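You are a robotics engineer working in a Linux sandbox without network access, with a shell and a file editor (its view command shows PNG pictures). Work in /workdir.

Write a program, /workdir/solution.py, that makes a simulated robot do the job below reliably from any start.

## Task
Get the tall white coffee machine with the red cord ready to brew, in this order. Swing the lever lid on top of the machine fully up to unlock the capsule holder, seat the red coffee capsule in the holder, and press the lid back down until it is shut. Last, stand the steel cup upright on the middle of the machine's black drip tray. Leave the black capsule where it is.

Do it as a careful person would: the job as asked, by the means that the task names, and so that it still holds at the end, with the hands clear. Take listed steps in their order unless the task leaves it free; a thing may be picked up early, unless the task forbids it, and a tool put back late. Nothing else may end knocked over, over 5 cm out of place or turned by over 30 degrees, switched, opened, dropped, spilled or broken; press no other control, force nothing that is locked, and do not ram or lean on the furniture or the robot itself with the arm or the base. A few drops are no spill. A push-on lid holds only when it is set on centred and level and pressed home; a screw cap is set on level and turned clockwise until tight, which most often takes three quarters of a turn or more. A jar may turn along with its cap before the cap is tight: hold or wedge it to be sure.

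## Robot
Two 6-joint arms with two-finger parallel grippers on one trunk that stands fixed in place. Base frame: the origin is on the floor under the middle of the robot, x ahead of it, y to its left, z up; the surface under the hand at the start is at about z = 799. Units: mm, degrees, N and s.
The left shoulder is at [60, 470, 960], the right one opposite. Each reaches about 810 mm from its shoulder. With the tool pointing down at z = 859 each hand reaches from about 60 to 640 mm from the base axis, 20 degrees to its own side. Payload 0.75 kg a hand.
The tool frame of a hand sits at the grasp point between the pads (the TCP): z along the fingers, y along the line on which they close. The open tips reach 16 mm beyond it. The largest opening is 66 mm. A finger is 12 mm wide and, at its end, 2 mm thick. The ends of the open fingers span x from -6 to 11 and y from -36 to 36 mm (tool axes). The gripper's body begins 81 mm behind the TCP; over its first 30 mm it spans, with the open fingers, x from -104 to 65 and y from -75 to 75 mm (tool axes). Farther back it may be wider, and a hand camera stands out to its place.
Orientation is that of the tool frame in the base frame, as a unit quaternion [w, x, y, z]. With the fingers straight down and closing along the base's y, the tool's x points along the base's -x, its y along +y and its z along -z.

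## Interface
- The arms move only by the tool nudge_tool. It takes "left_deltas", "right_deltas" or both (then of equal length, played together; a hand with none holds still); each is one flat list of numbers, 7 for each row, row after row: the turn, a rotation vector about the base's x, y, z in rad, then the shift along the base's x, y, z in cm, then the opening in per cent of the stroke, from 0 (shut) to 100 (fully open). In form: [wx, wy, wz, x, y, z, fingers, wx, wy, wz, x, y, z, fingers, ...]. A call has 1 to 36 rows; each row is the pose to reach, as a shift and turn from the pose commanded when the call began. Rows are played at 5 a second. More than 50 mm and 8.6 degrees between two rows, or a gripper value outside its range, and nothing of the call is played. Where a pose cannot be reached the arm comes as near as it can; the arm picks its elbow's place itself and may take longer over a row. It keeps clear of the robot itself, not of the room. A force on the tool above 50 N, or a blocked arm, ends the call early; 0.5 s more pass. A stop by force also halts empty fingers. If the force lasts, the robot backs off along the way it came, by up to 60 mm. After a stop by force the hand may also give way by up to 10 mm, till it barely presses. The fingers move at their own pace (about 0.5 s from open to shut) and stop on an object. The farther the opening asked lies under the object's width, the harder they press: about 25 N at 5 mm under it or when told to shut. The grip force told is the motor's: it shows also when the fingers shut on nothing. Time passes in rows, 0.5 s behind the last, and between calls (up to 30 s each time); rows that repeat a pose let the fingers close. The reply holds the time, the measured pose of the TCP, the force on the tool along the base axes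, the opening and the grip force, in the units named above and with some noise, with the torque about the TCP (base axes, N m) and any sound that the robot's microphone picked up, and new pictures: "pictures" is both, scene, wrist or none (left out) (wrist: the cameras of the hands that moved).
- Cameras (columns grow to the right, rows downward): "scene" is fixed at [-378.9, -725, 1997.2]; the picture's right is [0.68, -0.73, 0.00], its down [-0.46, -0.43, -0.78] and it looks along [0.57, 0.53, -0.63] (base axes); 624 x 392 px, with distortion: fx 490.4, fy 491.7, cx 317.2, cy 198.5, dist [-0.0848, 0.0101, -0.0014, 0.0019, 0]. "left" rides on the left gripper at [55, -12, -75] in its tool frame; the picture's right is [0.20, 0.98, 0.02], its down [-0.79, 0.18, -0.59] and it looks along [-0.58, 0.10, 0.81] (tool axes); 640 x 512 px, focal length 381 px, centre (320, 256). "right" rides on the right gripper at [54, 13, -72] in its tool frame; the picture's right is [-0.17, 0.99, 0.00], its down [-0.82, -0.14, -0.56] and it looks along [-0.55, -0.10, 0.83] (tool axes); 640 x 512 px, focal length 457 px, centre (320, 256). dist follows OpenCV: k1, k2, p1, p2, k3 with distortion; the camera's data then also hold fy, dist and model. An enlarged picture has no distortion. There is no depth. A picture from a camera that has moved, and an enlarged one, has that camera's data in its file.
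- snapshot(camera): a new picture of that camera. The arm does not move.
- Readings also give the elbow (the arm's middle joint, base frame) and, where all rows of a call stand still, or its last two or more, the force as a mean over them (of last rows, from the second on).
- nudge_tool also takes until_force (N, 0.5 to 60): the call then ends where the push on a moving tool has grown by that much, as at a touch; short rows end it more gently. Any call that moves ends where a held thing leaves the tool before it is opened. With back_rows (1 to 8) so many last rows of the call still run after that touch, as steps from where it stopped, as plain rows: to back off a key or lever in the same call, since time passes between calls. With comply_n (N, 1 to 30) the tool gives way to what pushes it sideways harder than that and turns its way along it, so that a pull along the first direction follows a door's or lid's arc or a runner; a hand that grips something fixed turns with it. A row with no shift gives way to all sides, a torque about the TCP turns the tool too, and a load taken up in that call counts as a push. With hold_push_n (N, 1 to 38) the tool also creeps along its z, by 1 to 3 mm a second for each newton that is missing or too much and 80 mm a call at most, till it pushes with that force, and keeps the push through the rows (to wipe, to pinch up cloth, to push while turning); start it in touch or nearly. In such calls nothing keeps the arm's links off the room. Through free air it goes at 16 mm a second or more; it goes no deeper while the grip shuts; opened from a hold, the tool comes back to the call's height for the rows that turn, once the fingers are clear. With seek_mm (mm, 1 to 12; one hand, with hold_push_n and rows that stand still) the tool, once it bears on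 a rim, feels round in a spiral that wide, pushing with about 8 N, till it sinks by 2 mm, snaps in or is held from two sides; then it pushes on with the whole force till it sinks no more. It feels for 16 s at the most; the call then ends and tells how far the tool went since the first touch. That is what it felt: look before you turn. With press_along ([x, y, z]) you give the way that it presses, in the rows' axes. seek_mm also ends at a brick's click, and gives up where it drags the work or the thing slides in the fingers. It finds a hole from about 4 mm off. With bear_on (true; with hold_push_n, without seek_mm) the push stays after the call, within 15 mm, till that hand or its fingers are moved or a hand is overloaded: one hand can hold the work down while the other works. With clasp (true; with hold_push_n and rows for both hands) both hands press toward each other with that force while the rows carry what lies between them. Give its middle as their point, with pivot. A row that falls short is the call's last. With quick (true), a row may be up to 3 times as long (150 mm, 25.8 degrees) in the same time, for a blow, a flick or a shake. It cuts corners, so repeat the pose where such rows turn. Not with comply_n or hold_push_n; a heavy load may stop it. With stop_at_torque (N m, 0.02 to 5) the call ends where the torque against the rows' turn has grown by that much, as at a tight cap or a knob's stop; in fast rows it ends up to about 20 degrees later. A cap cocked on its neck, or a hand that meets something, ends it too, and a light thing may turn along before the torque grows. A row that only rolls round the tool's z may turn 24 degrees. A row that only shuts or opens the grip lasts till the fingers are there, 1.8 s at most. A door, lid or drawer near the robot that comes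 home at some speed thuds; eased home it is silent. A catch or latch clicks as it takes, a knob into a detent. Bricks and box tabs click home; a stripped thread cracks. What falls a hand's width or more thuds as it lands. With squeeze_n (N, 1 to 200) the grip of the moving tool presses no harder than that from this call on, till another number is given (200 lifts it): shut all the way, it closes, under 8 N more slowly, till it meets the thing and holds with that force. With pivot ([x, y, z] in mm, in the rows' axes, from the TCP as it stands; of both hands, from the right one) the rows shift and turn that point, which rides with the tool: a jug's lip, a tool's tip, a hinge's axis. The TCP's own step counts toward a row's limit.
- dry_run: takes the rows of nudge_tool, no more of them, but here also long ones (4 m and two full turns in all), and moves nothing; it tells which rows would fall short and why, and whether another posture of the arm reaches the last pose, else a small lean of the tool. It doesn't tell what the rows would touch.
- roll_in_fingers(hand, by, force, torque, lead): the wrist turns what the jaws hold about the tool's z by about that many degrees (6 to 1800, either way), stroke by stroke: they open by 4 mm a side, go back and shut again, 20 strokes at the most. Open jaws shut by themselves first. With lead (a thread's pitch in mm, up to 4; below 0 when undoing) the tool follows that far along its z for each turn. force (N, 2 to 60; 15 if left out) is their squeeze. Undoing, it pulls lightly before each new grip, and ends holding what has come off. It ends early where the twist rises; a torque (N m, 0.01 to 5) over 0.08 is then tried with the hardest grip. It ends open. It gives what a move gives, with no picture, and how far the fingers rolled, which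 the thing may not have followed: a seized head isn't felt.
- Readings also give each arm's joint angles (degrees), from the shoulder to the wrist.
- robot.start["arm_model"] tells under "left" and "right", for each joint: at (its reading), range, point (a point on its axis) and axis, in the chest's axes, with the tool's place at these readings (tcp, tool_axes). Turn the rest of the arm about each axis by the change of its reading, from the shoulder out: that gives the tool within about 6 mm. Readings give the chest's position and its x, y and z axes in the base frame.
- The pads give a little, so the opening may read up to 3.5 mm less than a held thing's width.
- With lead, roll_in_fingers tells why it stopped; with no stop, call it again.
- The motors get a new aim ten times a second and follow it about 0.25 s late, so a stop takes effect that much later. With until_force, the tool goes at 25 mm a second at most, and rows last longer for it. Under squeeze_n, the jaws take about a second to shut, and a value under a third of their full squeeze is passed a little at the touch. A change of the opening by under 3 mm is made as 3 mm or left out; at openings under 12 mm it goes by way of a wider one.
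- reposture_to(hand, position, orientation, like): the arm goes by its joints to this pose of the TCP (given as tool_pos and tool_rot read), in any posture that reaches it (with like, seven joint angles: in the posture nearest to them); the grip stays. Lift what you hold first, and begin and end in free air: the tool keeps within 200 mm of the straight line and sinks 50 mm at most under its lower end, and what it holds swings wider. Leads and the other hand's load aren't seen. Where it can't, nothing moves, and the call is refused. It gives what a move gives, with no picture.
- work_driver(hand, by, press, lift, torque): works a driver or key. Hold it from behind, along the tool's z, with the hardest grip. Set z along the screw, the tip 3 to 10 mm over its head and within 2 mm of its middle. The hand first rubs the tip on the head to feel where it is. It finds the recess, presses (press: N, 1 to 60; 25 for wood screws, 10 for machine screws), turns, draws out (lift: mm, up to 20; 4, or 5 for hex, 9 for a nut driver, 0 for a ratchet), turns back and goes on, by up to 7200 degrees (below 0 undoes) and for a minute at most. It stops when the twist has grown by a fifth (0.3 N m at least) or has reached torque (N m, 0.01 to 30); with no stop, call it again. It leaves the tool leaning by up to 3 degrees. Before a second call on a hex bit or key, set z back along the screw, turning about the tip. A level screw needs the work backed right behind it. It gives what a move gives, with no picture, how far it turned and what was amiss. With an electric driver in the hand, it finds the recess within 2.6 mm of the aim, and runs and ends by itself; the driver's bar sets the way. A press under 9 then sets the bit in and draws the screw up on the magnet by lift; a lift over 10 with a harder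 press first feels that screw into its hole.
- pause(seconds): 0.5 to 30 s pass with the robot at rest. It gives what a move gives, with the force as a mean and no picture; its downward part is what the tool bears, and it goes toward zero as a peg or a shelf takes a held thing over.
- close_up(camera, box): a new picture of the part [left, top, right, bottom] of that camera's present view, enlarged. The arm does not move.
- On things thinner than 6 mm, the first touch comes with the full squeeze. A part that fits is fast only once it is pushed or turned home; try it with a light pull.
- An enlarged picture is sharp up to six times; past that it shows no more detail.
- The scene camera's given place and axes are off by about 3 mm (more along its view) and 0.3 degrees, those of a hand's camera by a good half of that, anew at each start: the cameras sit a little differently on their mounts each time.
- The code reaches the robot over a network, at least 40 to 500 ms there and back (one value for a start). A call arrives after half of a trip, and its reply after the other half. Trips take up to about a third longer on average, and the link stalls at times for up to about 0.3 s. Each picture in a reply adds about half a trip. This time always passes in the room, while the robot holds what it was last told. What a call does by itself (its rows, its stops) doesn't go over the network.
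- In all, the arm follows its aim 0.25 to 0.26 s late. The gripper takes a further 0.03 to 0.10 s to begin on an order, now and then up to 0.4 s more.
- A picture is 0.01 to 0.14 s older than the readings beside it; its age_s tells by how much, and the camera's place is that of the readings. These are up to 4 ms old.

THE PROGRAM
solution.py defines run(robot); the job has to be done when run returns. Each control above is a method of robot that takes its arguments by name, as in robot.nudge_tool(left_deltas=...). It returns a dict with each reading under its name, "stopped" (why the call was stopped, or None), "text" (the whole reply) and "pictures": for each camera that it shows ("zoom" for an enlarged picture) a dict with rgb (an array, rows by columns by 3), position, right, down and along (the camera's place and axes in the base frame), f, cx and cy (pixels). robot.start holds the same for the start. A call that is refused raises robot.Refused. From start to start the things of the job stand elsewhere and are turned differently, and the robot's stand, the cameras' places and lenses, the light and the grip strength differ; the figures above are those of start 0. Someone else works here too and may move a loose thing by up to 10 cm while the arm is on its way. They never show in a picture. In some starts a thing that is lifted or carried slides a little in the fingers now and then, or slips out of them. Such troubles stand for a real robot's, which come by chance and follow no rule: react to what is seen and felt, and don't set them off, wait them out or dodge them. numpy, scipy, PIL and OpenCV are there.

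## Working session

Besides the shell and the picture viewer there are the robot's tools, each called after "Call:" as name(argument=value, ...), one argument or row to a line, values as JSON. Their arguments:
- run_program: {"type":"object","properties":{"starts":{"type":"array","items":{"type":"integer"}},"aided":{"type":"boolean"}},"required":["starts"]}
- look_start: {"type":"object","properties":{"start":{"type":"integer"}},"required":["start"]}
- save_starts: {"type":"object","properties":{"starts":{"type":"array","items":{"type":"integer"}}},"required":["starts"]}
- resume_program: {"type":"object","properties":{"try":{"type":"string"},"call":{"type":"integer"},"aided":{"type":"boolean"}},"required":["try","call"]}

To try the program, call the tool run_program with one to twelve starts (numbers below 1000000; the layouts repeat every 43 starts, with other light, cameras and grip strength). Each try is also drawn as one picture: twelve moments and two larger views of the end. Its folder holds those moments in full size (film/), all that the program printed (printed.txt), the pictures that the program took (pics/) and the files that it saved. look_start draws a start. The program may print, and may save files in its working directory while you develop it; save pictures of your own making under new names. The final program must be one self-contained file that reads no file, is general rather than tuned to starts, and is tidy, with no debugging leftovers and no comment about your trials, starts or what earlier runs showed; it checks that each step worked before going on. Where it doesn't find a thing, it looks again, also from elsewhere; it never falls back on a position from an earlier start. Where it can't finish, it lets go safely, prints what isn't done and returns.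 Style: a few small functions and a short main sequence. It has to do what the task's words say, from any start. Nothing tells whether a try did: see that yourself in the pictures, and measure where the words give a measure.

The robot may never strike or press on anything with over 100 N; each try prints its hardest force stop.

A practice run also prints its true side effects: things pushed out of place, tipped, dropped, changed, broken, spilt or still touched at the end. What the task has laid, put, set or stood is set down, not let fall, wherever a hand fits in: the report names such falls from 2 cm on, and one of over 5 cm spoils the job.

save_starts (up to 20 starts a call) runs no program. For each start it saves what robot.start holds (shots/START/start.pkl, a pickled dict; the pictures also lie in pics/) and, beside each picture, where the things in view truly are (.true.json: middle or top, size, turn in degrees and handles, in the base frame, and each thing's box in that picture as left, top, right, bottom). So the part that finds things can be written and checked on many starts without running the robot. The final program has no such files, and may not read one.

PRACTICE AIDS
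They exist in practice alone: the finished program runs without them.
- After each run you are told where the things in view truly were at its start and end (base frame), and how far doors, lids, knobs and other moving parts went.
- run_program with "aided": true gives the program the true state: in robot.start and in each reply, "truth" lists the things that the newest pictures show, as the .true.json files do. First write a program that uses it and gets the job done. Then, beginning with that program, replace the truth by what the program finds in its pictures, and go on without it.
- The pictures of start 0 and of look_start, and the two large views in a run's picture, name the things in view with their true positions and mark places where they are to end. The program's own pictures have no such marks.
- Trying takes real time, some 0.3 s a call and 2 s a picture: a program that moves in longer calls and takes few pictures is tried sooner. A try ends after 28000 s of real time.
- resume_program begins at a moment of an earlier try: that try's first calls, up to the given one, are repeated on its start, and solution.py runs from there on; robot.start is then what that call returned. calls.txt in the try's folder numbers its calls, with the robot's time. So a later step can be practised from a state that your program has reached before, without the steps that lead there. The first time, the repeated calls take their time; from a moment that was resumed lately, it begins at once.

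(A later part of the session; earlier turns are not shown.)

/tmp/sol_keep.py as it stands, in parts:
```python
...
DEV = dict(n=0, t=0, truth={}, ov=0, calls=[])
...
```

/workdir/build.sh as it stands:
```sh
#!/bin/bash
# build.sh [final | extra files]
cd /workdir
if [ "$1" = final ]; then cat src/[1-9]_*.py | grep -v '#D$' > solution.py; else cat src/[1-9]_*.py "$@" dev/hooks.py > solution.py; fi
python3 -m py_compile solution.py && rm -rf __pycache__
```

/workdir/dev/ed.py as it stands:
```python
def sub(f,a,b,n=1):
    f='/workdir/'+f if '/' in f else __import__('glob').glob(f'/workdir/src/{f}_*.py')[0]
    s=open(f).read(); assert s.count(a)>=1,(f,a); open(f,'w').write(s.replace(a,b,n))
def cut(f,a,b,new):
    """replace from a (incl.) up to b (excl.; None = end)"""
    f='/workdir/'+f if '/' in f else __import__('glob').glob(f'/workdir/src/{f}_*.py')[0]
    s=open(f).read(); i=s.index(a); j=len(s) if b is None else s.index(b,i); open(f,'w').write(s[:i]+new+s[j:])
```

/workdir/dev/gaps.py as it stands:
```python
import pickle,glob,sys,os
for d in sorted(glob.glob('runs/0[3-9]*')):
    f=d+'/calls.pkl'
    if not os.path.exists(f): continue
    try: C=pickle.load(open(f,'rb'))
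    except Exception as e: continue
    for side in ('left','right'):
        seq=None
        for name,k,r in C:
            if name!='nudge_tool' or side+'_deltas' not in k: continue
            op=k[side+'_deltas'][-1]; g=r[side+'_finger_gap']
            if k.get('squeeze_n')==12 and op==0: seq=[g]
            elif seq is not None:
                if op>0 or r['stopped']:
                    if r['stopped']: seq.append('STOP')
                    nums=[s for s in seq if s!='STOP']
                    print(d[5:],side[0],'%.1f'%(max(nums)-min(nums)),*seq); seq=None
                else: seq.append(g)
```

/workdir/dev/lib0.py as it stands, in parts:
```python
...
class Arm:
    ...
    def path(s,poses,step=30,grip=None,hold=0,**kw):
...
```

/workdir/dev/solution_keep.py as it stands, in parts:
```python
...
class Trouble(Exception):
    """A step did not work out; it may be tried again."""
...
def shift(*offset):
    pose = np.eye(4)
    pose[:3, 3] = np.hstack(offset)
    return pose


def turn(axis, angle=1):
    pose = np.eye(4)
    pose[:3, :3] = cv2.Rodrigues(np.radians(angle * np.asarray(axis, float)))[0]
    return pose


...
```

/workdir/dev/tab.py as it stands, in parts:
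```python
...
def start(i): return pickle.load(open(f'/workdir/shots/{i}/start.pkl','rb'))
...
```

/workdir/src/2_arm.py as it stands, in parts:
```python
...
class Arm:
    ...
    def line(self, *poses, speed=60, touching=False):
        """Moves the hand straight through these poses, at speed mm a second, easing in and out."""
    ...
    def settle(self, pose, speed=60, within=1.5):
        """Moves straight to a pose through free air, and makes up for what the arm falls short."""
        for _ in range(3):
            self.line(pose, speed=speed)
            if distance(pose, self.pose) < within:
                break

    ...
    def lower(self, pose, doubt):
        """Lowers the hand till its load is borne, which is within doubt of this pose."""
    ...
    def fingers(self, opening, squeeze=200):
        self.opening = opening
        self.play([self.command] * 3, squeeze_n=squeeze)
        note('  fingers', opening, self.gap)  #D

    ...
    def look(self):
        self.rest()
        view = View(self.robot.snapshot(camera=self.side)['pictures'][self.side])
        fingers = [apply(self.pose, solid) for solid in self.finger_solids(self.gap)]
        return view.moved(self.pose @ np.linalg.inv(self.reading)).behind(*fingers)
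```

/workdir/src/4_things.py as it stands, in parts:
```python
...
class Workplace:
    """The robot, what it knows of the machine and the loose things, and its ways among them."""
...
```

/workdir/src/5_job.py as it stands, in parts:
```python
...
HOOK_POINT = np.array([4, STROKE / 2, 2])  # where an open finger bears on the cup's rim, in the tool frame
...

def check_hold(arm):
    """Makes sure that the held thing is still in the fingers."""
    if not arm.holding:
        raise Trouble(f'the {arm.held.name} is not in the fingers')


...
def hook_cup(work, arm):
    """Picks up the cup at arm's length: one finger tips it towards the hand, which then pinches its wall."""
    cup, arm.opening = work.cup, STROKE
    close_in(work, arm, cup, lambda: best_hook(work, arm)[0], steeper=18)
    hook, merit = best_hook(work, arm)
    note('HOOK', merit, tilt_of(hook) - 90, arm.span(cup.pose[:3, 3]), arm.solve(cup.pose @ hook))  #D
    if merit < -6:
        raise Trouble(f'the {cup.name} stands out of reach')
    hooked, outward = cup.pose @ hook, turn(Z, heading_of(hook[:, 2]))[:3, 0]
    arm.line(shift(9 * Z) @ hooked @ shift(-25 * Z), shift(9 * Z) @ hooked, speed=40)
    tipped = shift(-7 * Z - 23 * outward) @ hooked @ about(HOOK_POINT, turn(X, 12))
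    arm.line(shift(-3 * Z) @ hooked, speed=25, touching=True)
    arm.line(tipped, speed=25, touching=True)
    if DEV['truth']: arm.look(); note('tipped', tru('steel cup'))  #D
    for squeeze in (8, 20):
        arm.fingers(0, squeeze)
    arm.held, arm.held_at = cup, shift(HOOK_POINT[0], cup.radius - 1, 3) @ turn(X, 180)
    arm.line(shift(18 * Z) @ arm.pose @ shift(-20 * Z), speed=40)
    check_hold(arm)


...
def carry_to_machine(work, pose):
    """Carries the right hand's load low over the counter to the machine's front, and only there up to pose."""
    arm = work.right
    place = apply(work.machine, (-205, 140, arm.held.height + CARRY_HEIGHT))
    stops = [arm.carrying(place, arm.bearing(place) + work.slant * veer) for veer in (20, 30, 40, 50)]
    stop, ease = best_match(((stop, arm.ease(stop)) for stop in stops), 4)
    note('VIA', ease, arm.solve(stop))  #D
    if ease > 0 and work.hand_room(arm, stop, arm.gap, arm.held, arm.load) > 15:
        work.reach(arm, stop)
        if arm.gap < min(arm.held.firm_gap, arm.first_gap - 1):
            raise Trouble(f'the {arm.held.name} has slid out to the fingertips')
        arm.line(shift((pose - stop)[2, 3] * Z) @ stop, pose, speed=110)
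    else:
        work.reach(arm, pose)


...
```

Call:
resume_program(
  try="060_start358",
  call=115,
)

```text
start 358: the program ran to its end; ended at 343 s after 81 calls; force stops 0; side effects: none; picture: runs/069_start358/film.png
truly, at the start (base frame, mm): capsule lid middle [564.0, -292.0, 1147.0], turned to -0.0 degrees (shut 0.0, open 100.0); coffee capsule middle [322.0, 160.0, 816.0], turned 130.0 degrees; capsule holder top [559.0, -293.0, 1107.0], turned -79.0 degrees; steel cup middle [291.0, 420.0, 845.0], turned 150.0 degrees; coffee machine drip tray top [533.0, -298.0, 869.0], turned -79.0 degrees; humidifier tank middle [625.0, 550.0, 957.0], turned -87.0 degrees; humidifier mist dial middle [544.0, 491.0, 844.0], turned to 0.0 degrees (shut 0.0, open 120.0); capsule coffee machine middle [608.0, -284.0, 965.0], turned -79.0 degrees; television power key middle [648.0, -679.0, 1067.0], slid to -0.0 (shut 0.0, open 2.0); humidifier middle [626.0, 520.0, 927.0], turned -87.0 degrees
truly, at the end (base frame, mm): capsule lid middle [564.0, -291.0, 1147.0], turned to -0.0 degrees (shut 0.0, open 100.0); capsule holder top [559.0, -293.0, 1107.0], turned -79.0 degrees; steel cup middle [528.0, -297.0, 912.0], turned 166.0 degrees; coffee machine drip tray top [533.0, -298.0, 869.0], turned -79.0 degrees; long spoon middle [242.0, 791.0, 805.0], turned -177.0 degrees; humidifier mist dial middle [544.0, 491.0, 844.0], turned to 0.0 degrees (shut 0.0, open 120.0); toaster browning dial middle [369.0, 797.0, 840.0], turned to 100.0 degrees (shut 0.0, open 250.0); humidifier tank middle [625.0, 550.0, 957.0], turned -87.0 degrees; capsule coffee machine middle [608.0, -283.0, 965.0], turned -79.0 degrees
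truly, parts that move: capsule lid turns from 0 (shut) to 100 (open) degrees: -0 at the start, -0 to -0 on the way, -0 at the end; humidifier mist dial turns from 0 (shut) to 120 (open) degrees: 0 at the start, 0 to 0 on the way, 0 at the end; television power key slides from 0 (shut) to 2 (open) mm: -0 at the start, -0 to -0 on the way, -0 at the end; toaster browning dial turns from 0 (shut) to 250 (open) degrees: 100 at the start, 100 to 100 on the way, 100 at the end; espresso key slides from 0 (shut) to 2 (open) mm: -0 at the start, -0 to -0 on the way, -0 at the end; long coffee key slides from 0 (shut) to 2 (open) mm: -0 at the start, -0 to -0 on the way, -0 at the end
start stopped: stopped in row 6 (right hand): the held thing left the tool; the commanded pose is now the measured one
Trying to stand the cup on the tray: the right arm was stopped: stopped in row 6 (right hand): the held thing left the tool; the commanded pose is now the measured one
True
```

```bash
cd /workdir && sed -n 4,10p runs/069_start358/log.txt | cut -c1-130; ./build.sh final
```

```text
4 UNLOAD 1.6 28.9 0.1
4 release 
5   fingers 50 50.2
6   mv r 12 [336.1 -1.7 956.5] e [0.1 -0.3 0.2] q [70 18 98 -50 41 80] F [7 16 -5] 50.2
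6 released 
6  travel right [(0, 0)] -2.0
7   mv r 20 [202.1 -464.2 996.2] e [-1 2.2 0.6] q [2 -62 147 0 75 2] F [8 4 6] 50.2
```

```bash
cd /workdir && grep -B5 -A14 "!! nudge" runs/069_start358/log.txt | grep -v "travel left" | cut -c1-130 | head -30; grep -h "PUT" runs/069_start358/log.txt; grep -c "" solution.py; awk 'length>120' solution.py; sed -n '/^def unload/,/^def free_hands/p' solution.py
```

```text
17   mv r 2 [367.9 15.6 902.7] e [-0.1 0.4 0.6] q [67 28 93 -53 37 82] F [-8 -14 3] 50.2
18   mv r 7 [389 25.9 882.1] e [1.8 1.9 1.3] q [65 33 89 -54 35 82] F [-7 -16 2] 50.2
19   mv r 1 [388.6 25.6 881.6] e [1.4 1.6 0.8] q [65 33 89 -54 36 82] F [5 10 -1] 50.2
20   mv r 1 [388.4 21.9 879 ] e [1 -2.1 -1.8] q [65 33 89 -54 36 82] F [8 14 -6] 50.2
21   fingers 0 10.3
22   !! nudge_tool {'stopped': 'stopped in row 6 (right hand): the held thing left the tool; the commanded pose is now the measure
22 TROUBLE the right arm was stopped: stopped in row 6 (right hand): the held thing left the tool; the commanded pose is now the m
23 UNLOAD 2.0 38.5 0.76
23 release 
24   fingers 50 49.7
25   mv r 12 [351.6 3.7 964.1] e [-0.2 -0.7 0.8] q [68 20 93 -46 44 74] F [8 16 -3] 49.7
25 released 
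25  travel right [(0, 0)] -2.0
26   mv r 20 [204.5 -466.7 994.5] e [1.1 0 -0.8] q [0 -61 147 0 75 0] F [8 2 7] 49.7
26  travel right [(0, 0)] -3.6
26  travel right [(0, 0)] -3.6
26 PICK right steel cup 11.7 -15.0 45.0
56 PUT -2.0 [-1.1 -0.8 -1.8 -4.2 -3.3 -0.9 1.5 3.8]
1461
def unload(work, arm):
    """Rids the hand of a load that may have slid in the fingers or out of them; on the spot if it is low."""
    arm.rest()
    thing, load, clear = arm.held, arm.pose @ arm.held_at, shift(20 * Z) @ arm.pose @ shift(-20 * Z)
    above = max(load[2, 3] - thing.height - work.machine[2, 3], 0)
    if not arm.holding:
        arm.held = thing.pose = None
        arm.fingers(min(arm.gap + 20, STROKE))
        arm.line(clear)
    elif above > 50 or tilt_of(load) > 15:
        arm.line(clear)
        put_down(work, arm, *handover_spot(work, arm))
    elif arm.adrift and arm.gap < thing.firm_gap:  # it slipped down to the counter and is only pinched by its rim
        let_go(arm)
    else:
        arm.lower(shift(-above / 2 * Z) @ arm.pose, above / 2)
        let_go(arm)


def free_hand(work, arm):
    """Stands down what the hand still holds, lets go, backs off and parks it."""
    if arm.held:
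        unload(work, arm)
    if arm.gap > arm.opening + 3:
        arm.fingers(STROKE)
    if work.hand_room(arm, arm.pose, arm.gap) < 15:
        arm.line(arm.pose @ shift(-50 * Z))
    work.park(arm)


def free_hands(work):
```

```bash
cd /workdir && python3 dev/gaps.py | grep "^065.* r " | cut -c1-50 | tr '\n' ';'; cat > dev/depth.py <<'E'

def run(robot):
    for c in ('left','right','scene'):
        if c not in robot.start['pictures']: robot.start['pictures'][c]=robot.snapshot(camera=c)['pictures'][c]
    work = Workplace(robot); arm = work.right
    arm.error = np.array([0.7,0.4,0,-2.3,-1.6,0.3,7.3,9.4,2.3])
    arm.opening, arm.adrift = 50, 3
    def cup():
        arm.look(); t = DEV['truth']['steel cup'][0]; return np.array(t['centre']), t['tilt']
    grip, c0 = arm.pose, cup()[0]
    for k in range(3): arm.line(grip @ shift((-30 - 5 * k) * Z))
    for dz in (0, 3, 6, 0, 3, 6, -2, 1.5, 4.5):
        g = shift(cup()[0] - c0 + dz * Z) @ grip
        arm.line(g @ shift(-30 * Z)); arm.settle(g, speed=40, within=2)
        arm.fingers(0, 12); first, p, c = arm.gap, arm.pose, cup()[0]
        try: arm.line(shift(25 * Z) @ arm.pose, speed=40); s = ''
        except Trouble: s = 'STOP'
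        c1, t = cup(); rise = c1[2] - c[2]
        print(dz, round((p - grip)[2, 3], 1), first, arm.gap, 'slid', round((arm.pose - p)[2, 3] - rise), 'tilt', t, s)
        if not s: arm.lower(shift(-rise * Z) @ arm.pose, 5)
        arm.fingers(50); arm.line(shift(8 * Z) @ arm.pose @ shift(-40 * Z))
E
./build.sh dev/depth.py
```

```text
065_start358 r 0.4 7.4 7.2 7.0 7.0 7.0 7.0 7.0 7.0;065_start454 r 0.0 5.4 5.4 5.4 5.4 5.4 5.4 5.4 5.4;065_start455 r 2.0 7.3 5.3 5.3 5.3 5.3 5.3 5.3 5.3;065_start456 r 1.0 7.3 6.3 6.3 6.3 6.3 6.3 6.3 6.3;065_start457 r 0.6 6.6 6.2 6.2 6.1 6.1 6.1 6.1 6.1;065_start458 r 0.0 5.2 5.2 5.2 5.2 5.2 5.2 5.2 5.2;065_start459 r 0.7 5.3 5.3 4.6 4.6 4.6 4.6 4.6 4.6;065_start460 r 0.0 5.0 5.0 5.0 5.0 5.0 5.0 5.0 5.0;065_start461 r 1.9 7.3 6.2 5.4 5.4 5.4 5.4 5.4 5.4;065_start462 r 0.0 4.7 4.7 4.7 4.7 4.7 4.7 4.7 4.7;065_start463 r 1.1 8.1 7.5 7.2 7.2 7.0 7.0 7.0 7.0;065_start464 r 0.2 5.6 5.6 5.6 5.6 5.6 5.6 5.6 5.6;
```

Call:
resume_program(
  try="060_start358",
  call=113,
  aided=true,
)

```text
start 358: the program ran to its end; ended at 404 s after 168 calls; force stops 0; side effects: the hand isn't clear of steel cup; picture: runs/070_start358/film.png
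truly, at the start (base frame, mm): capsule lid middle [564.0, -292.0, 1147.0], turned to -0.0 degrees (shut 0.0, open 100.0); coffee capsule middle [322.0, 160.0, 816.0], turned 130.0 degrees; capsule holder top [559.0, -293.0, 1107.0], turned -79.0 degrees; steel cup middle [291.0, 420.0, 845.0], turned 150.0 degrees; coffee machine drip tray top [533.0, -298.0, 869.0], turned -79.0 degrees; humidifier tank middle [625.0, 550.0, 957.0], turned -87.0 degrees; humidifier mist dial middle [544.0, 491.0, 844.0], turned to 0.0 degrees (shut 0.0, open 120.0); capsule coffee machine middle [608.0, -284.0, 965.0], turned -79.0 degrees; television power key middle [648.0, -679.0, 1067.0], slid to -0.0 (shut 0.0, open 2.0); humidifier middle [626.0, 520.0, 927.0], turned -87.0 degrees
truly, at the end (base frame, mm): capsule lid middle [564.0, -291.0, 1147.0], turned to -0.0 degrees (shut 0.0, open 100.0); capsule holder top [559.0, -293.0, 1107.0], turned -79.0 degrees; steel cup middle [492.0, 22.0, 845.0], turned -49.0 degrees; coffee machine drip tray top [533.0, -298.0, 869.0], turned -79.0 degrees; coffee capsule middle [521.0, 134.0, 816.0], turned -177.0 degrees; long spoon middle [242.0, 791.0, 805.0], turned -177.0 degrees; capsule coffee machine middle [608.0, -283.0, 965.0], turned -79.0 degrees; humidifier mist dial middle [544.0, 491.0, 844.0], turned to 0.0 degrees (shut 0.0, open 120.0); toaster browning dial middle [369.0, 797.0, 840.0], turned to 100.0 degrees (shut 0.0, open 250.0); coffee machine tank middle [707.0, -265.0, 942.0], turned -79.0 degrees; humidifier plug middle [754.0, 326.0, 952.0], turned -87.0 degrees; humidifier tank middle [625.0, 550.0, 957.0], turned -87.0 degrees
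truly, parts that move: capsule lid turns from 0 (shut) to 100 (open) degrees: -0 at the start, -0 to 100 on the way, -0 at the end; humidifier mist dial turns from 0 (shut) to 120 (open) degrees: 0 at the start, 0 to 0 on the way, 0 at the end; television power key slides from 0 (shut) to 2 (open) mm: -0 at the start, -0 to -0 on the way, -0 at the end; toaster browning dial turns from 0 (shut) to 250 (open) degrees: 100 at the start, 100 to 100 on the way, 100 at the end; toaster cancel button slides from 0 (shut) to 2 (open) mm: -0 at the start, -0 to -0 on the way, -0 at the end
0 1.2 7.7 1.8 slid 24 tilt 3 
3 2.1 7.9 7.9 slid 0 tilt 2 
6 3.9 4.9 4.9 slid 1 tilt 3 
0 -0.9 9.0 8.5 slid 1 tilt 3 
3 2.0 6.5 5.8 slid 1 tilt 5 
6 5.4 4.7 4.7 slid -1 tilt 1 
-2 -5.9 12.6 8.8 slid 2 tilt 6 
1.5 2.8 5.8 5.8 slid 1 tilt 1 
4.5 4.1 4.9 4.9 slid 0 tilt 2
```

```bash
cd /workdir && ./build.sh final
```

```text
(no output)
```

```bash
cd /workdir && python3 - <<'E'
import sys; sys.path.insert(0,'dev')
from ed import *
sub('5','''    """Makes sure that the held thing is still in the fingers."""
    if not arm.holding:
        raise Trouble(f'the {arm.held.name} is not in the fingers')
''','''    """Makes sure that the held thing is still in the fingers, and has not slid out to their tips."""
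    if not arm.holding:
        raise Trouble(f'the {arm.held.name} is not in the fingers')
    if arm.gap < min(arm.held.firm_gap, arm.first_gap - 1):
        raise Trouble(f'the {arm.held.name} has slid in the fingers')
''')
sub('5','''        if arm.gap < min(arm.held.firm_gap, arm.first_gap - 1):
            raise Trouble(f'the {arm.held.name} has slid out to the fingertips')
''','''        check_hold(arm)
''')
sub('5',"    arm.held, arm.held_at = cup, shift(HOOK_POINT[0], cup.radius - 1, 3) @ turn(X, 180)\n","    arm.held, arm.held_at, arm.first_gap = cup, shift(HOOK_POINT[0], cup.radius - 1, 3) @ turn(X, 180), cup.wall\n")
sub('6',"tries=6","tries=8")
E
./build.sh
```

```text
(no output)
```

Call:
run_program(
  starts=[465,466,467,468,469,470,471,472,473,474,475,476],
)

```text
start 465: the program ran to its end; ended at 355 s after 214 calls; force stops 0; side effects: none; picture: runs/071_start465/film.png
truly, at the start (base frame, mm): capsule lid middle [524.0, -280.0, 1151.0], turned to -0.0 degrees (shut 0.0, open 100.0); coffee capsule middle [389.0, 188.0, 821.0], turned -132.0 degrees; capsule holder top [519.0, -281.0, 1112.0], turned -87.0 degrees; steel cup middle [457.0, 304.0, 849.0], turned 53.0 degrees; coffee machine drip tray top [492.0, -282.0, 874.0], turned -87.0 degrees; television power key middle [555.0, -675.0, 1072.0], slid to -0.0 (shut 0.0, open 2.0); capsule coffee machine middle [569.0, -278.0, 970.0], turned -87.0 degrees; humidifier mist dial middle [610.0, 498.0, 849.0], turned to 0.0 degrees (shut 0.0, open 120.0)
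truly, at the end (base frame, mm): capsule lid middle [524.0, -280.0, 1151.0], turned to -0.0 degrees (shut 0.0, open 100.0); capsule holder top [519.0, -281.0, 1112.0], turned -87.0 degrees; steel cup middle [487.0, -281.0, 916.0], turned 55.0 degrees; coffee machine drip tray top [492.0, -282.0, 874.0], turned -87.0 degrees; capsule coffee machine middle [569.0, -278.0, 970.0], turned -87.0 degrees
truly, parts that move: capsule lid turns from 0 (shut) to 100 (open) degrees: -0 at the start, -0 to 100 on the way, -0 at the end; television power key slides from 0 (shut) to 2 (open) mm: -0 at the start, -0 to -0 on the way, -0 at the end; humidifier mist dial turns from 0 (shut) to 120 (open) degrees: 0 at the start, 0 to 0 on the way, 0 at the end; espresso key slides from 0 (shut) to 2 (open) mm: -0 at the start, -0 to -0 on the way, -0 at the end; long coffee key slides from 0 (shut) to 2 (open) mm: -0 at the start, -0 to -0 on the way, -0 at the end
Trying to stand the cup on the tray: the steel cup does not stand where it was expected
The machine is ready to brew.

start 466: the program ran to its end; ended at 343 s after 201 calls; force stops 0; side effects: none; picture: runs/071_start466/film.png
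truly, at the start (base frame, mm): capsule lid middle [554.0, -324.0, 1145.0], turned to -0.0 degrees (shut 0.0, open 100.0); coffee capsule middle [520.0, 159.0, 815.0], turned 38.0 degrees; steel cup middle [376.0, 328.0, 842.0], turned 13.0 degrees; coffee machine drip tray top [523.0, -326.0, 868.0], turned -86.0 degrees; long coffee key middle [484.0, -347.0, 1044.0], slid to -0.0 (shut 0.0, open 2.0); capsule coffee machine middle [600.0, -321.0, 963.0], turned -86.0 degrees; television power key middle [592.0, -719.0, 1066.0], slid to -0.0 (shut 0.0, open 2.0)
truly, at the end (base frame, mm): capsule lid middle [554.0, -324.0, 1145.0], turned to -0.0 degrees (shut 0.0, open 100.0); steel cup middle [519.0, -320.0, 909.0], turned -1.0 degrees; coffee machine drip tray top [523.0, -327.0, 868.0], turned -86.0 degrees; long coffee key middle [484.0, -347.0, 1044.0], slid to -0.0 (shut 0.0, open 2.0); espresso key middle [481.0, -312.0, 1044.0], slid to -0.0 (shut 0.0, open 2.0); long spoon middle [366.0, 790.0, 803.0], turned 176.0 degrees; capsule coffee machine middle [600.0, -321.0, 963.0], turned -86.0 degrees
truly, parts that move: capsule lid turns from 0 (shut) to 100 (open) degrees: -0 at the start, -0 to 100 on the way, -0 at the end; long coffee key slides from 0 (shut) to 2 (open) mm: -0 at the start, -0 to -0 on the way, -0 at the end; television power key slides from 0 (shut) to 2 (open) mm: -0 at the start, -0 to -0 on the way, -0 at the end; espresso key slides from 0 (shut) to 2 (open) mm: -0 at the start, -0 to -0 on the way, -0 at the end; humidifier mist dial turns from 0 (shut) to 120 (open) degrees: 0 at the start, 0 to 0 on the way, 0 at the end
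Trying to stand the cup on the tray: the steel cup does not stand where it was expected
The machine is ready to brew.

start 467: the program ran to its end; ended at 262 s after 140 calls; force stops 0; side effects: none; picture: runs/071_start467/film.png
truly, at the start (base frame, mm): capsule lid middle [428.0, -799.0, 1148.0], turned to -0.0 degrees (shut 0.0, open 100.0); coffee capsule middle [673.0, -399.0, 818.0], turned -174.0 degrees; capsule holder top [424.0, -797.0, 1109.0], turned -124.0 degrees; steel cup middle [645.0, -252.0, 842.0], turned 175.0 degrees; coffee machine drip tray top [402.0, -782.0, 871.0], turned -124.0 degrees; long coffee key middle [358.0, -774.0, 1047.0], slid to -0.0 (shut 0.0, open 2.0); espresso key middle [378.0, -744.0, 1047.0], slid to -0.0 (shut 0.0, open 2.0); capsule coffee machine middle [465.0, -825.0, 967.0], turned -124.0 degrees
truly, at the end (base frame, mm): capsule lid middle [429.0, -799.0, 1148.0], turned to -0.0 degrees (shut 0.0, open 100.0); coffee capsule middle [424.0, -798.0, 1123.0], turned 141.0 degrees; steel cup middle [403.0, -780.0, 909.0], turned 143.0 degrees; capsule coffee machine middle [466.0, -825.0, 967.0], turned -124.0 degrees
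truly, parts that move: capsule lid turns from 0 (shut) to 100 (open) degrees: -0 at the start, -0 to 100 on the way, -0 at the end; long coffee key slides from 0 (shut) to 2 (open) mm: -0 at the start, -0 to -0 on the way, -0 at the end; espresso key slides from 0 (shut) to 2 (open) mm: -0 at the start, -0 to -0 on the way, -0 at the end; humidifier mist dial turns from 0 (shut) to 120 (open) degrees: 0 at the start, 0 to 0 on the way, 0 at the end; long counter far door turns from 0 (shut) to 100 (open) degrees: 0 at the start, 0 to 0 on the way, 0 at the end; long counter near door turns from 0 (shut) to 100 (open) degrees: 0 at the start, 0 to 0 on the way, 0 at the end
The machine is ready to brew.

start 468: the program ran to its end; ended at 318 s after 188 calls; force stops 0; side effects: none; picture: runs/071_start468/film.png
truly, at the start (base frame, mm): capsule lid middle [561.0, -318.0, 1147.0], turned to -0.0 degrees (shut 0.0, open 100.0); coffee capsule middle [351.0, 194.0, 816.0], turned 169.0 degrees; steel cup middle [530.0, 205.0, 843.0], turned -86.0 degrees; coffee machine drip tray top [529.0, -322.0, 869.0], turned -85.0 degrees; long coffee key middle [491.0, -343.0, 1045.0], slid to -0.0 (shut 0.0, open 2.0); espresso key middle [488.0, -307.0, 1045.0], slid to -0.0 (shut 0.0, open 2.0); capsule coffee machine middle [606.0, -315.0, 965.0], turned -85.0 degrees; humidifier mist dial middle [621.0, 462.0, 844.0], turned to 0.0 degrees (shut 0.0, open 120.0)
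truly, at the end (base frame, mm): capsule lid middle [561.0, -318.0, 1147.0], turned to -0.0 degrees (shut 0.0, open 100.0); steel cup middle [527.0, -320.0, 910.0], turned -88.0 degrees; long coffee key middle [491.0, -343.0, 1045.0], slid to -0.0 (shut 0.0, open 2.0); espresso key middle [488.0, -307.0, 1045.0], slid to -0.0 (shut 0.0, open 2.0); long spoon middle [351.0, 792.0, 805.0], turned 177.0 degrees; capsule coffee machine middle [606.0, -315.0, 965.0], turned -85.0 degrees; toaster browning dial middle [477.0, 785.0, 840.0], turned to 100.0 degrees (shut 0.0, open 250.0)
truly, parts that move: capsule lid turns from 0 (shut) to 100 (open) degrees: -0 at the start, -0 to 100 on the way, -0 at the end; long coffee key slides from 0 (shut) to 2 (open) mm: -0 at the start, -0 to -0 on the way, -0 at the end; espresso key slides from 0 (shut) to 2 (open) mm: -0 at the start, -0 to -0 on the way, -0 at the end; humidifier mist dial turns from 0 (shut) to 120 (open) degrees: 0 at the start, 0 to 0 on the way, 0 at the end; toaster browning dial turns from 0 (shut) to 250 (open) degrees: 100 at the start, 100 to 100 on the way, 100 at the end; long counter near door turns from 0 (shut) to 100 (open) degrees: 0 at the start, 0 to 0 on the way, 0 at the end; long counter far door turns from 0 (shut) to 100 (open) degrees: 0 at the start, 0 to 0 on the way, 0 at the end
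The machine is ready to brew.

start 469: the program ran to its end; ended at 211 s after 114 calls; force stops 0; side effects: none; picture: runs/071_start469/film.png
truly, at the start (base frame, mm): capsule lid middle [439.0, -768.0, 1147.0], turned to -0.0 degrees (shut 0.0, open 100.0); coffee capsule middle [599.0, -292.0, 816.0], turned -4.0 degrees; steel cup middle [724.0, -196.0, 840.0], turned -177.0 degrees; coffee machine drip tray top [412.0, -753.0, 870.0], turned -120.0 degrees; long coffee key middle [368.0, -748.0, 1046.0], slid to -0.0 (shut 0.0, open 2.0); espresso key middle [386.0, -717.0, 1046.0], slid to -0.0 (shut 0.0, open 2.0); capsule coffee machine middle [478.0, -791.0, 965.0], turned -120.0 degrees
truly, at the end (base frame, mm): capsule lid middle [439.0, -768.0, 1147.0], turned to -0.0 degrees (shut 0.0, open 100.0); coffee capsule middle [436.0, -768.0, 1121.0], turned -71.0 degrees; steel cup middle [405.0, -749.0, 907.0], turned 158.0 degrees; coffee machine drip tray top [411.0, -753.0, 870.0], turned -120.0 degrees; espresso key middle [385.0, -717.0, 1046.0], slid to -0.0 (shut 0.0, open 2.0); capsule coffee machine middle [478.0, -792.0, 965.0], turned -120.0 degrees
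truly, parts that move: capsule lid turns from 0 (shut) to 100 (open) degrees: -0 at the start, -0 to 100 on the way, -0 at the end; long coffee key slides from 0 (shut) to 2 (open) mm: -0 at the start, -0 to -0 on the way, -0 at the end; espresso key slides from 0 (shut) to 2 (open) mm: -0 at the start, -0 to -0 on the way, -0 at the end; humidifier mist dial turns from 0 (shut) to 120 (open) degrees: 0 at the start, 0 to 0 on the way, 0 at the end; long counter near door turns from 0 (shut) to 100 (open) degrees: 0 at the start, 0 to 0 on the way, 0 at the end; long counter far door turns from 0 (shut) to 100 (open) degrees: 0 at the start, 0 to 0 on the way, 0 at the end
The machine is ready to brew.

start 470: the program ran to its end; ended at 378 s after 191 calls; force stops 0; side effects: none; picture: runs/071_start470/film.png
truly, at the start (base frame, mm): capsule lid middle [568.0, -333.0, 1146.0], turned to -0.0 degrees (shut 0.0, open 100.0); coffee capsule middle [361.0, 174.0, 816.0], turned -37.0 degrees; steel cup middle [448.0, 388.0, 842.0], turned -152.0 degrees; coffee machine drip tray top [537.0, -336.0, 869.0], turned -85.0 degrees; long coffee key middle [498.0, -358.0, 1045.0], slid to -0.0 (shut 0.0, open 2.0); espresso key middle [495.0, -322.0, 1045.0], slid to -0.0 (shut 0.0, open 2.0); capsule coffee machine middle [613.0, -330.0, 964.0], turned -85.0 degrees; long spoon middle [361.0, 778.0, 804.0], turned 177.0 degrees
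truly, at the end (base frame, mm): capsule lid middle [569.0, -335.0, 1146.0], turned to -0.0 degrees (shut 0.0, open 100.0); steel cup middle [536.0, -338.0, 909.0], turned -174.0 degrees; coffee machine drip tray top [537.0, -339.0, 869.0], turned -84.0 degrees; long coffee key middle [499.0, -361.0, 1045.0], slid to -0.0 (shut 0.0, open 2.0); espresso key middle [495.0, -325.0, 1045.0], slid to -0.0 (shut 0.0, open 2.0); long spoon middle [361.0, 778.0, 804.0], turned 177.0 degrees; capsule coffee machine middle [614.0, -331.0, 964.0], turned -84.0 degrees; toaster browning dial middle [487.0, 770.0, 840.0], turned to 100.0 degrees (shut 0.0, open 250.0)
truly, parts that move: capsule lid turns from 0 (shut) to 100 (open) degrees: -0 at the start, -0 to 100 on the way, -0 at the end; long coffee key slides from 0 (shut) to 2 (open) mm: -0 at the start, -0 to -0 on the way, -0 at the end; espresso key slides from 0 (shut) to 2 (open) mm: -0 at the start, -0 to -0 on the way, -0 at the end; toaster browning dial turns from 0 (shut) to 250 (open) degrees: 100 at the start, 100 to 100 on the way, 100 at the end; humidifier mist dial turns from 0 (shut) to 120 (open) degrees: 0 at the start, 0 to 0 on the way, 0 at the end; long counter near door turns from 0 (shut) to 100 (open) degrees: 0 at the start, 0 to 0 on the way, 0 at the end; long counter far door turns from 0 (shut) to 100 (open) degrees: 0 at the start, 0 to 0 on the way, 0 at the end; toaster lever slides from 0 (shut) to 76 (open) mm: -0 at the start, -0 to -0 on the way, -0 at the end
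The machine is ready to brew.

start 471: the program ran to its end; ended at 364 s after 262 calls; force stops 0; side effects: steel cup tipped; picture: runs/071_start471/film.png
truly, at the start (base frame, mm): capsule lid middle [471.0, -782.0, 1138.0], turned to -0.0 degrees (shut 0.0, open 100.0); coffee capsule middle [730.0, -304.0, 808.0], turned -58.0 degrees; steel cup middle [828.0, -182.0, 837.0], turned 159.0 degrees; coffee machine drip tray top [444.0, -767.0, 861.0], turned -120.0 degrees; long coffee key middle [400.0, -762.0, 1037.0], slid to -0.0 (shut 0.0, open 2.0); espresso key middle [418.0, -731.0, 1037.0], slid to -0.0 (shut 0.0, open 2.0); capsule coffee machine middle [510.0, -805.0, 956.0], turned -120.0 degrees
truly, at the end (base frame, mm): capsule lid middle [471.0, -782.0, 1138.0], turned to -0.0 degrees (shut 0.0, open 100.0); steel cup middle [657.0, -308.0, 827.0], turned 93.0 degrees; coffee machine drip tray top [443.0, -767.0, 861.0], turned -120.0 degrees; espresso key middle [417.0, -731.0, 1037.0], slid to -0.0 (shut 0.0, open 2.0); long coffee key middle [399.0, -763.0, 1037.0], slid to -0.0 (shut 0.0, open 2.0); capsule coffee machine middle [510.0, -806.0, 956.0], turned -120.0 degrees
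truly, parts that move: capsule lid turns from 0 (shut) to 100 (open) degrees: -0 at the start, -0 to 100 on the way, -0 at the end; long coffee key slides from 0 (shut) to 2 (open) mm: -0 at the start, -0 to -0 on the way, -0 at the end; espresso key slides from 0 (shut) to 2 (open) mm: -0 at the start, -0 to -0 on the way, -0 at the end; humidifier mist dial turns from 0 (shut) to 120 (open) degrees: 0 at the start, 0 to 0 on the way, 0 at the end; long counter near door turns from 0 (shut) to 100 (open) degrees: 0 at the start, 0 to 0 on the way, 0 at the end; long counter far door turns from 0 (shut) to 100 (open) degrees: 0 at the start, 0 to 0 on the way, 0 at the end
Trying to stand the cup on the tray: the right arm was stopped: stopped in row 8 (right hand): the held thing left the tool; the commanded pose is now the measured one
Trying to stand the cup on the tray: the steel cup does not stand where it was expected
Trying to stand the cup on the tray: the steel cup does not stand where it was expected
Trying to stand the cup on the tray: the right hand cannot get to [ 840. -346.  933.]
Trying to stand the cup on the tray: the right hand cannot get to [ 840. -346.  933.]
Trying to stand the cup on the tray: the right hand cannot get to [ 840. -346.  933.]
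Trying to stand the cup on the tray: the right hand cannot get to [ 840. -346.  933.]
Trying to stand the cup on the tray: the right hand cannot get to [ 840. -346.  933.]
Not done: stand the cup on the tray

start 472: the program ran to its end; ended at 295 s after 165 calls; force stops 0; side effects: none; picture: runs/071_start472/film.png
truly, at the start (base frame, mm): capsule lid middle [425.0, -787.0, 1138.0], turned to -0.0 degrees (shut 0.0, open 100.0); coffee capsule middle [650.0, -256.0, 808.0], turned -51.0 degrees; capsule holder top [421.0, -785.0, 1099.0], turned -123.0 degrees; steel cup middle [602.0, -325.0, 833.0], turned -152.0 degrees; coffee machine drip tray top [398.0, -771.0, 861.0], turned -123.0 degrees; long coffee key middle [354.0, -764.0, 1037.0], slid to -0.0 (shut 0.0, open 2.0); espresso key middle [374.0, -734.0, 1037.0], slid to -0.0 (shut 0.0, open 2.0); capsule coffee machine middle [463.0, -812.0, 956.0], turned -123.0 degrees
truly, at the end (base frame, mm): capsule lid middle [425.0, -787.0, 1138.0], turned to -0.0 degrees (shut 0.0, open 100.0); steel cup middle [398.0, -772.0, 900.0], turned -179.0 degrees; coffee machine drip tray top [398.0, -771.0, 861.0], turned -123.0 degrees; espresso key middle [374.0, -734.0, 1037.0], slid to -0.0 (shut 0.0, open 2.0); long coffee key middle [354.0, -764.0, 1037.0], slid to -0.0 (shut 0.0, open 2.0); capsule coffee machine middle [463.0, -812.0, 956.0], turned -123.0 degrees
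truly, parts that move: capsule lid turns from 0 (shut) to 100 (open) degrees: -0 at the start, -0 to 100 on the way, -0 at the end; long coffee key slides from 0 (shut) to 2 (open) mm: -0 at the start, -0 to -0 on the way, -0 at the end; espresso key slides from 0 (shut) to 2 (open) mm: -0 at the start, -0 to -0 on the way, -0 at the end; humidifier mist dial turns from 0 (shut) to 120 (open) degrees: 0 at the start, 0 to 0 on the way, 0 at the end; long counter near door turns from 0 (shut) to 100 (open) degrees: 0 at the start, 0 to 0 on the way, 0 at the end
The machine is ready to brew.

start 473: the program ran to its end; ended at 325 s after 191 calls; force stops 0; side effects: none; picture: runs/071_start473/film.png
truly, at the start (base frame, mm): capsule lid middle [554.0, -216.0, 1143.0], turned to -0.0 degrees (shut 0.0, open 100.0); coffee capsule middle [471.0, 359.0, 813.0], turned -3.0 degrees; steel cup middle [413.0, 546.0, 839.0], turned 108.0 degrees; coffee machine drip tray top [522.0, -217.0, 866.0], turned -88.0 degrees; long coffee key middle [482.0, -236.0, 1042.0], slid to -0.0 (shut 0.0, open 2.0); television power key middle [575.0, -612.0, 1064.0], slid to -0.0 (shut 0.0, open 2.0); capsule coffee machine middle [599.0, -215.0, 962.0], turned -88.0 degrees
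truly, at the end (base frame, mm): capsule lid middle [554.0, -217.0, 1143.0], turned to -0.0 degrees (shut 0.0, open 100.0); coffee capsule middle [548.0, -219.0, 1118.0], turned -94.0 degrees; steel cup middle [523.0, -217.0, 906.0], turned -21.0 degrees; coffee machine drip tray top [523.0, -218.0, 866.0], turned -88.0 degrees; long coffee key middle [483.0, -238.0, 1042.0], slid to -0.0 (shut 0.0, open 2.0); espresso key middle [482.0, -202.0, 1042.0], slid to -0.0 (shut 0.0, open 2.0); television power key middle [575.0, -612.0, 1064.0], slid to -0.0 (shut 0.0, open 2.0); strapped cable middle [457.0, -780.0, 842.0], turned -166.0 degrees
truly, parts that move: capsule lid turns from 0 (shut) to 100 (open) degrees: -0 at the start, -0 to 100 on the way, -0 at the end; long coffee key slides from 0 (shut) to 2 (open) mm: -0 at the start, -0 to -0 on the way, -0 at the end; television power key slides from 0 (shut) to 2 (open) mm: -0 at the start, -0 to -0 on the way, -0 at the end; espresso key slides from 0 (shut) to 2 (open) mm: -0 at the start, -0 to -0 on the way, -0 at the end; humidifier mist dial turns from 0 (shut) to 120 (open) degrees: 0 at the start, 0 to 0 on the way, 0 at the end; toaster browning dial turns from 0 (shut) to 250 (open) degrees: 100 at the start, 100 to 100 on the way, 100 at the end
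The machine is ready to brew.

start 474: the program ran to its end; ended at 338 s after 206 calls; force stops 0; side effects: none; picture: runs/071_start474/film.png
truly, at the start (base frame, mm): capsule lid middle [544.0, -338.0, 1145.0], turned to -0.0 degrees (shut 0.0, open 100.0); coffee capsule middle [382.0, 125.0, 814.0], turned -39.0 degrees; steel cup middle [459.0, 399.0, 839.0], turned -127.0 degrees; coffee machine drip tray top [512.0, -342.0, 868.0], turned -84.0 degrees; long coffee key middle [474.0, -364.0, 1044.0], slid to -0.0 (shut 0.0, open 2.0); espresso key middle [470.0, -329.0, 1044.0], slid to -0.0 (shut 0.0, open 2.0); capsule coffee machine middle [589.0, -334.0, 963.0], turned -84.0 degrees; humidifier mist dial middle [592.0, 443.0, 843.0], turned to 0.0 degrees (shut 0.0, open 120.0); humidifier tank middle [678.0, 494.0, 956.0], turned -92.0 degrees; long spoon middle [318.0, 768.0, 803.0], turned 178.0 degrees
truly, at the end (base frame, mm): capsule lid middle [544.0, -338.0, 1145.0], turned to -0.0 degrees (shut 0.0, open 100.0); steel cup middle [509.0, -340.0, 906.0], turned -138.0 degrees; coffee machine drip tray top [512.0, -342.0, 868.0], turned -84.0 degrees; long coffee key middle [474.0, -364.0, 1044.0], slid to -0.0 (shut 0.0, open 2.0); espresso key middle [470.0, -328.0, 1044.0], slid to -0.0 (shut 0.0, open 2.0); capsule coffee machine middle [589.0, -334.0, 963.0], turned -84.0 degrees; humidifier mist dial middle [592.0, 443.0, 843.0], turned to 0.0 degrees (shut 0.0, open 120.0)
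truly, parts that move: capsule lid turns from 0 (shut) to 100 (open) degrees: -0 at the start, -0 to 100 on the way, -0 at the end; long coffee key slides from 0 (shut) to 2 (open) mm: -0 at the start, -0 to -0 on the way, -0 at the end; espresso key slides from 0 (shut) to 2 (open) mm: -0 at the start, -0 to -0 on the way, -0 at the end; humidifier mist dial turns from 0 (shut) to 120 (open) degrees: 0 at the start, 0 to 0 on the way, 0 at the end; toaster browning dial turns from 0 (shut) to 250 (open) degrees: 100 at the start, 100 to 100 on the way, 100 at the end; long counter near door turns from 0 (shut) to 100 (open) degrees: 0 at the start, 0 to 0 on the way, 0 at the end; long counter far door turns from 0 (shut) to 100 (open) degrees: 0 at the start, 0 to 0 on the way, 0 at the end; toaster lever slides from 0 (shut) to 76 (open) mm: -0 at the start, -0 to -0 on the way, -0 at the end
Trying to stand the cup on the tray: the steel cup has slid in the fingers
Trying to stand the cup on the tray: the steel cup does not stand where it was expected
The machine is ready to brew.

start 475: the program ran to its end; ended at 408 s after 209 calls; force stops 0; side effects: none; picture: runs/071_start475/film.png
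truly, at the start (base frame, mm): capsule lid middle [564.0, -339.0, 1146.0], turned to -0.0 degrees (shut 0.0, open 100.0); coffee capsule middle [526.0, 182.0, 816.0], turned 125.0 degrees; capsule holder top [559.0, -339.0, 1107.0], turned -87.0 degrees; steel cup middle [484.0, 304.0, 845.0], turned -154.0 degrees; coffee machine drip tray top [532.0, -341.0, 869.0], turned -87.0 degrees; long coffee key middle [493.0, -361.0, 1045.0], slid to -0.0 (shut 0.0, open 2.0); capsule coffee machine middle [609.0, -337.0, 964.0], turned -87.0 degrees; long spoon middle [390.0, 778.0, 804.0], turned 175.0 degrees
truly, at the end (base frame, mm): capsule lid middle [565.0, -343.0, 1146.0], turned to -0.0 degrees (shut 0.0, open 100.0); steel cup middle [530.0, -345.0, 912.0], turned -173.0 degrees; coffee machine drip tray top [533.0, -345.0, 869.0], turned -86.0 degrees; long coffee key middle [494.0, -367.0, 1045.0], slid to -0.0 (shut 0.0, open 2.0); espresso key middle [491.0, -331.0, 1045.0], slid to -0.0 (shut 0.0, open 2.0); capsule coffee machine middle [610.0, -340.0, 964.0], turned -86.0 degrees
truly, parts that move: capsule lid turns from 0 (shut) to 100 (open) degrees: -0 at the start, -0 to 100 on the way, -0 at the end; long coffee key slides from 0 (shut) to 2 (open) mm: -0 at the start, -0 to -0 on the way, -0 at the end; espresso key slides from 0 (shut) to 2 (open) mm: -0 at the start, -0 to -0 on the way, -0 at the end; humidifier mist dial turns from 0 (shut) to 120 (open) degrees: 0 at the start, 0 to 0 on the way, 0 at the end; long counter near door turns from 0 (shut) to 100 (open) degrees: 0 at the start, 0 to 0 on the way, 0 at the end; long counter far door turns from 0 (shut) to 100 (open) degrees: 0 at the start, 0 to 0 on the way, 0 at the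 end
Trying to stand the cup on the tray: the steel cup does not stand where it was expected
The machine is ready to brew.

start 476: the program ran to its end; ended at 351 s after 212 calls; force stops 0; side effects: none; picture: runs/071_start476/film.png
truly, at the start (base frame, mm): capsule lid middle [627.0, -384.0, 1143.0], turned to -0.0 degrees (shut 0.0, open 100.0); coffee capsule middle [497.0, 152.0, 813.0], turned 71.0 degrees; capsule holder top [623.0, -385.0, 1104.0], turned -88.0 degrees; steel cup middle [576.0, 285.0, 839.0], turned -118.0 degrees; coffee machine drip tray top [596.0, -386.0, 866.0], turned -88.0 degrees; long coffee key middle [556.0, -405.0, 1042.0], slid to -0.0 (shut 0.0, open 2.0); espresso key middle [555.0, -369.0, 1042.0], slid to -0.0 (shut 0.0, open 2.0); capsule coffee machine middle [673.0, -383.0, 961.0], turned -88.0 degrees
truly, at the end (base frame, mm): capsule lid middle [627.0, -384.0, 1143.0], turned to -0.0 degrees (shut 0.0, open 100.0); capsule holder top [623.0, -385.0, 1104.0], turned -88.0 degrees; steel cup middle [596.0, -385.0, 906.0], turned -109.0 degrees; coffee machine drip tray top [596.0, -385.0, 866.0], turned -88.0 degrees; long coffee key middle [556.0, -405.0, 1042.0], slid to -0.0 (shut 0.0, open 2.0); espresso key middle [555.0, -369.0, 1042.0], slid to -0.0 (shut 0.0, open 2.0)
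truly, parts that move: capsule lid turns from 0 (shut) to 100 (open) degrees: -0 at the start, -0 to 100 on the way, -0 at the end; long coffee key slides from 0 (shut) to 2 (open) mm: -0 at the start, -0 to -0 on the way, -0 at the end; espresso key slides from 0 (shut) to 2 (open) mm: -0 at the start, -0 to -0 on the way, -0 at the end; humidifier mist dial turns from 0 (shut) to 120 (open) degrees: 0 at the start, 0 to 0 on the way, 0 at the end; long counter near door turns from 0 (shut) to 100 (open) degrees: 0 at the start, 0 to 0 on the way, 0 at the end; long counter far door turns from 0 (shut) to 100 (open) degrees: 0 at the start, 0 to 0 on the way, 0 at the end
Trying to stand the cup on the tray: the right arm was stopped: stopped in row 12 (right hand): the held thing left the tool; the commanded pose is now the measured one
The machine is ready to brew.
```

```bash
cd /workdir && ./build.sh final; grep -B6 -A22 "HOOK" runs/071_start471/log.txt | grep -v "travel left\|correct" | cut -c1-150 | head -26; echo; grep -B7 -A14 "has slid" runs/071_start474/log.txt | grep -v "travel\|correct\|mv . 1 " | cut -c1-130; echo; grep -B4 -A8 "!! nudge.*left the" runs/071_start476/log.txt | grep -v "travel left\|correct" | cut -c1-110
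```

```text
84   mv r 25 [693.3 -198.7 935.5] e [0.7 0.6 -0.8] q [23 42 61 -2 32 96] F [-19 -10 1] 65.9
86 inspect steel cup [838.9 -170.9 874.9] (array([843.2, -183.1, 879.2]), np.float64(0.9)) 
87   mv r 8 [754.4 -214.7 880.2] e [-0.1 0.1 0.9] q [20 56 51 5 20 87] F [-24 -7 3] 65.9
89 inspect steel cup [843.2 -182.8 879.3] (array([839.2, -184.5, 882.1]), np.float64(2.0)) 
89 HOOK 0.26 26.0 833.0 [19.3 70.7 32.2 4.6 14.3 87.3]
90   mv r 9 [794.9 -207.2 859.7] e [-0.1 -3 -0.3] q [19 69 33 3 15 89] F [-33 -12 4] 65.9
91   !! nudge_tool {'right hand out of reach, approached as far as the arm can': 'row 5 (row 5: joint 2 at its end (1 is at the shoulder); short by 3.
91   mv r 6 [795.7 -205.3 855.9] e [0.7 -1 8.1] q [19 70 32 5 14 87] F [6 2 5] 65.9
92   mv r 9 [766.8 -216.8 857.6] e [-1.3 -2.7 9.6] q [19 63 40 3 26 89] F [32 9 -6] 65.9
93   fingers 0 2.7
94   fingers 0 2.5
95   mv r 11 [751.6 -223.9 906.5] e [-1.4 -1.6 2.8] q [19 53 49 2 26 90] F [30 10 -7] 2.5
95 handover 15.9 [587.2 -309.8 882.3] -73.4
95  travel right [(0, 0)] -2.8
96   !! nudge_tool {'stopped': 'stopped in row 8 (right hand): the held thing left the tool; the commanded pose is now the measured one', 'stopped in 
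96 TROUBLE the right arm was stopped: stopped in row 8 (right hand): the held thing left the tool; the commanded pose is now the measured one
97 UNLOAD 0.0 57.4 29.4
98   fingers 20.0 19.9
99   mv r 7 [671.2 -271.5 955.5] e [0.3 0.6 0.6] q [17 40 56 2 56 90] F [2 2 -7] 19.9
99  travel right [(0, 0)] -8.1
100   mv r 21 [200.8 -469.8 999 ] e [-0.8 0.1 -0.3] q [0 -63 147 0 75 0] F [7 2 6] 19.9
100  travel right [(0, 0)] -7.2
100  travel right [(0, 0)] -7.2
100  travel right [(0, 0)] -7.2

91 inspect steel cup [465 400.8 878.2] (array([465.7, 398.9, 879.7]), np.float64(0.4)) 
92   mv l 2 [475.8 430.7 903.1] e [0.6 0.8 -0.3] q [0 6 118 -21 36 40] F [-12 2 0] 49.9
93   mv l 7 [487.7 422.3 877.9] e [1.1 -1.9 1.7] q [-1 11 117 -22 32 42] F [-11 1 4] 49.9
95   fingers 0 4.5
96   mv l 7 [486.2 424.4 909.1] e [0.5 0.1 3 ] q [-1 7 115 -19 37 37] F [4 -1 -7] 3.4
98 TROUBLE the steel cup has slid in the fingers
99 UNLOAD 3.4 35.4 0.55

149   mv r 8 [468.5 36.7 914.6] e [1.3 0.5 4.8] q [54 39 70 -28 31 41] F [4 7 -8] 5.2
151 hold 5.2 [7 -32 -10.1] False 
151 VIA 11.0 [39 13.8 115.4 -64.3 25 86.9]
151  travel right [(0, 0)] -4.3
152   !! nudge_tool {'stopped': 'stopped in row 12 (right hand): the held thing left the tool; the commanded p
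152 TROUBLE the right arm was stopped: stopped in row 12 (right hand): the held thing left the tool; the comma
153 UNLOAD 0.0 35.0 0.61
154   fingers 20.0 20.0
155   mv r 7 [467.2 -165.8 947.8] e [0.5 -0.7 1.1] q [43 13 107 -50 29 71] F [12 11 -4] 20.0
155  travel right [(0, 0)] -2.8
```

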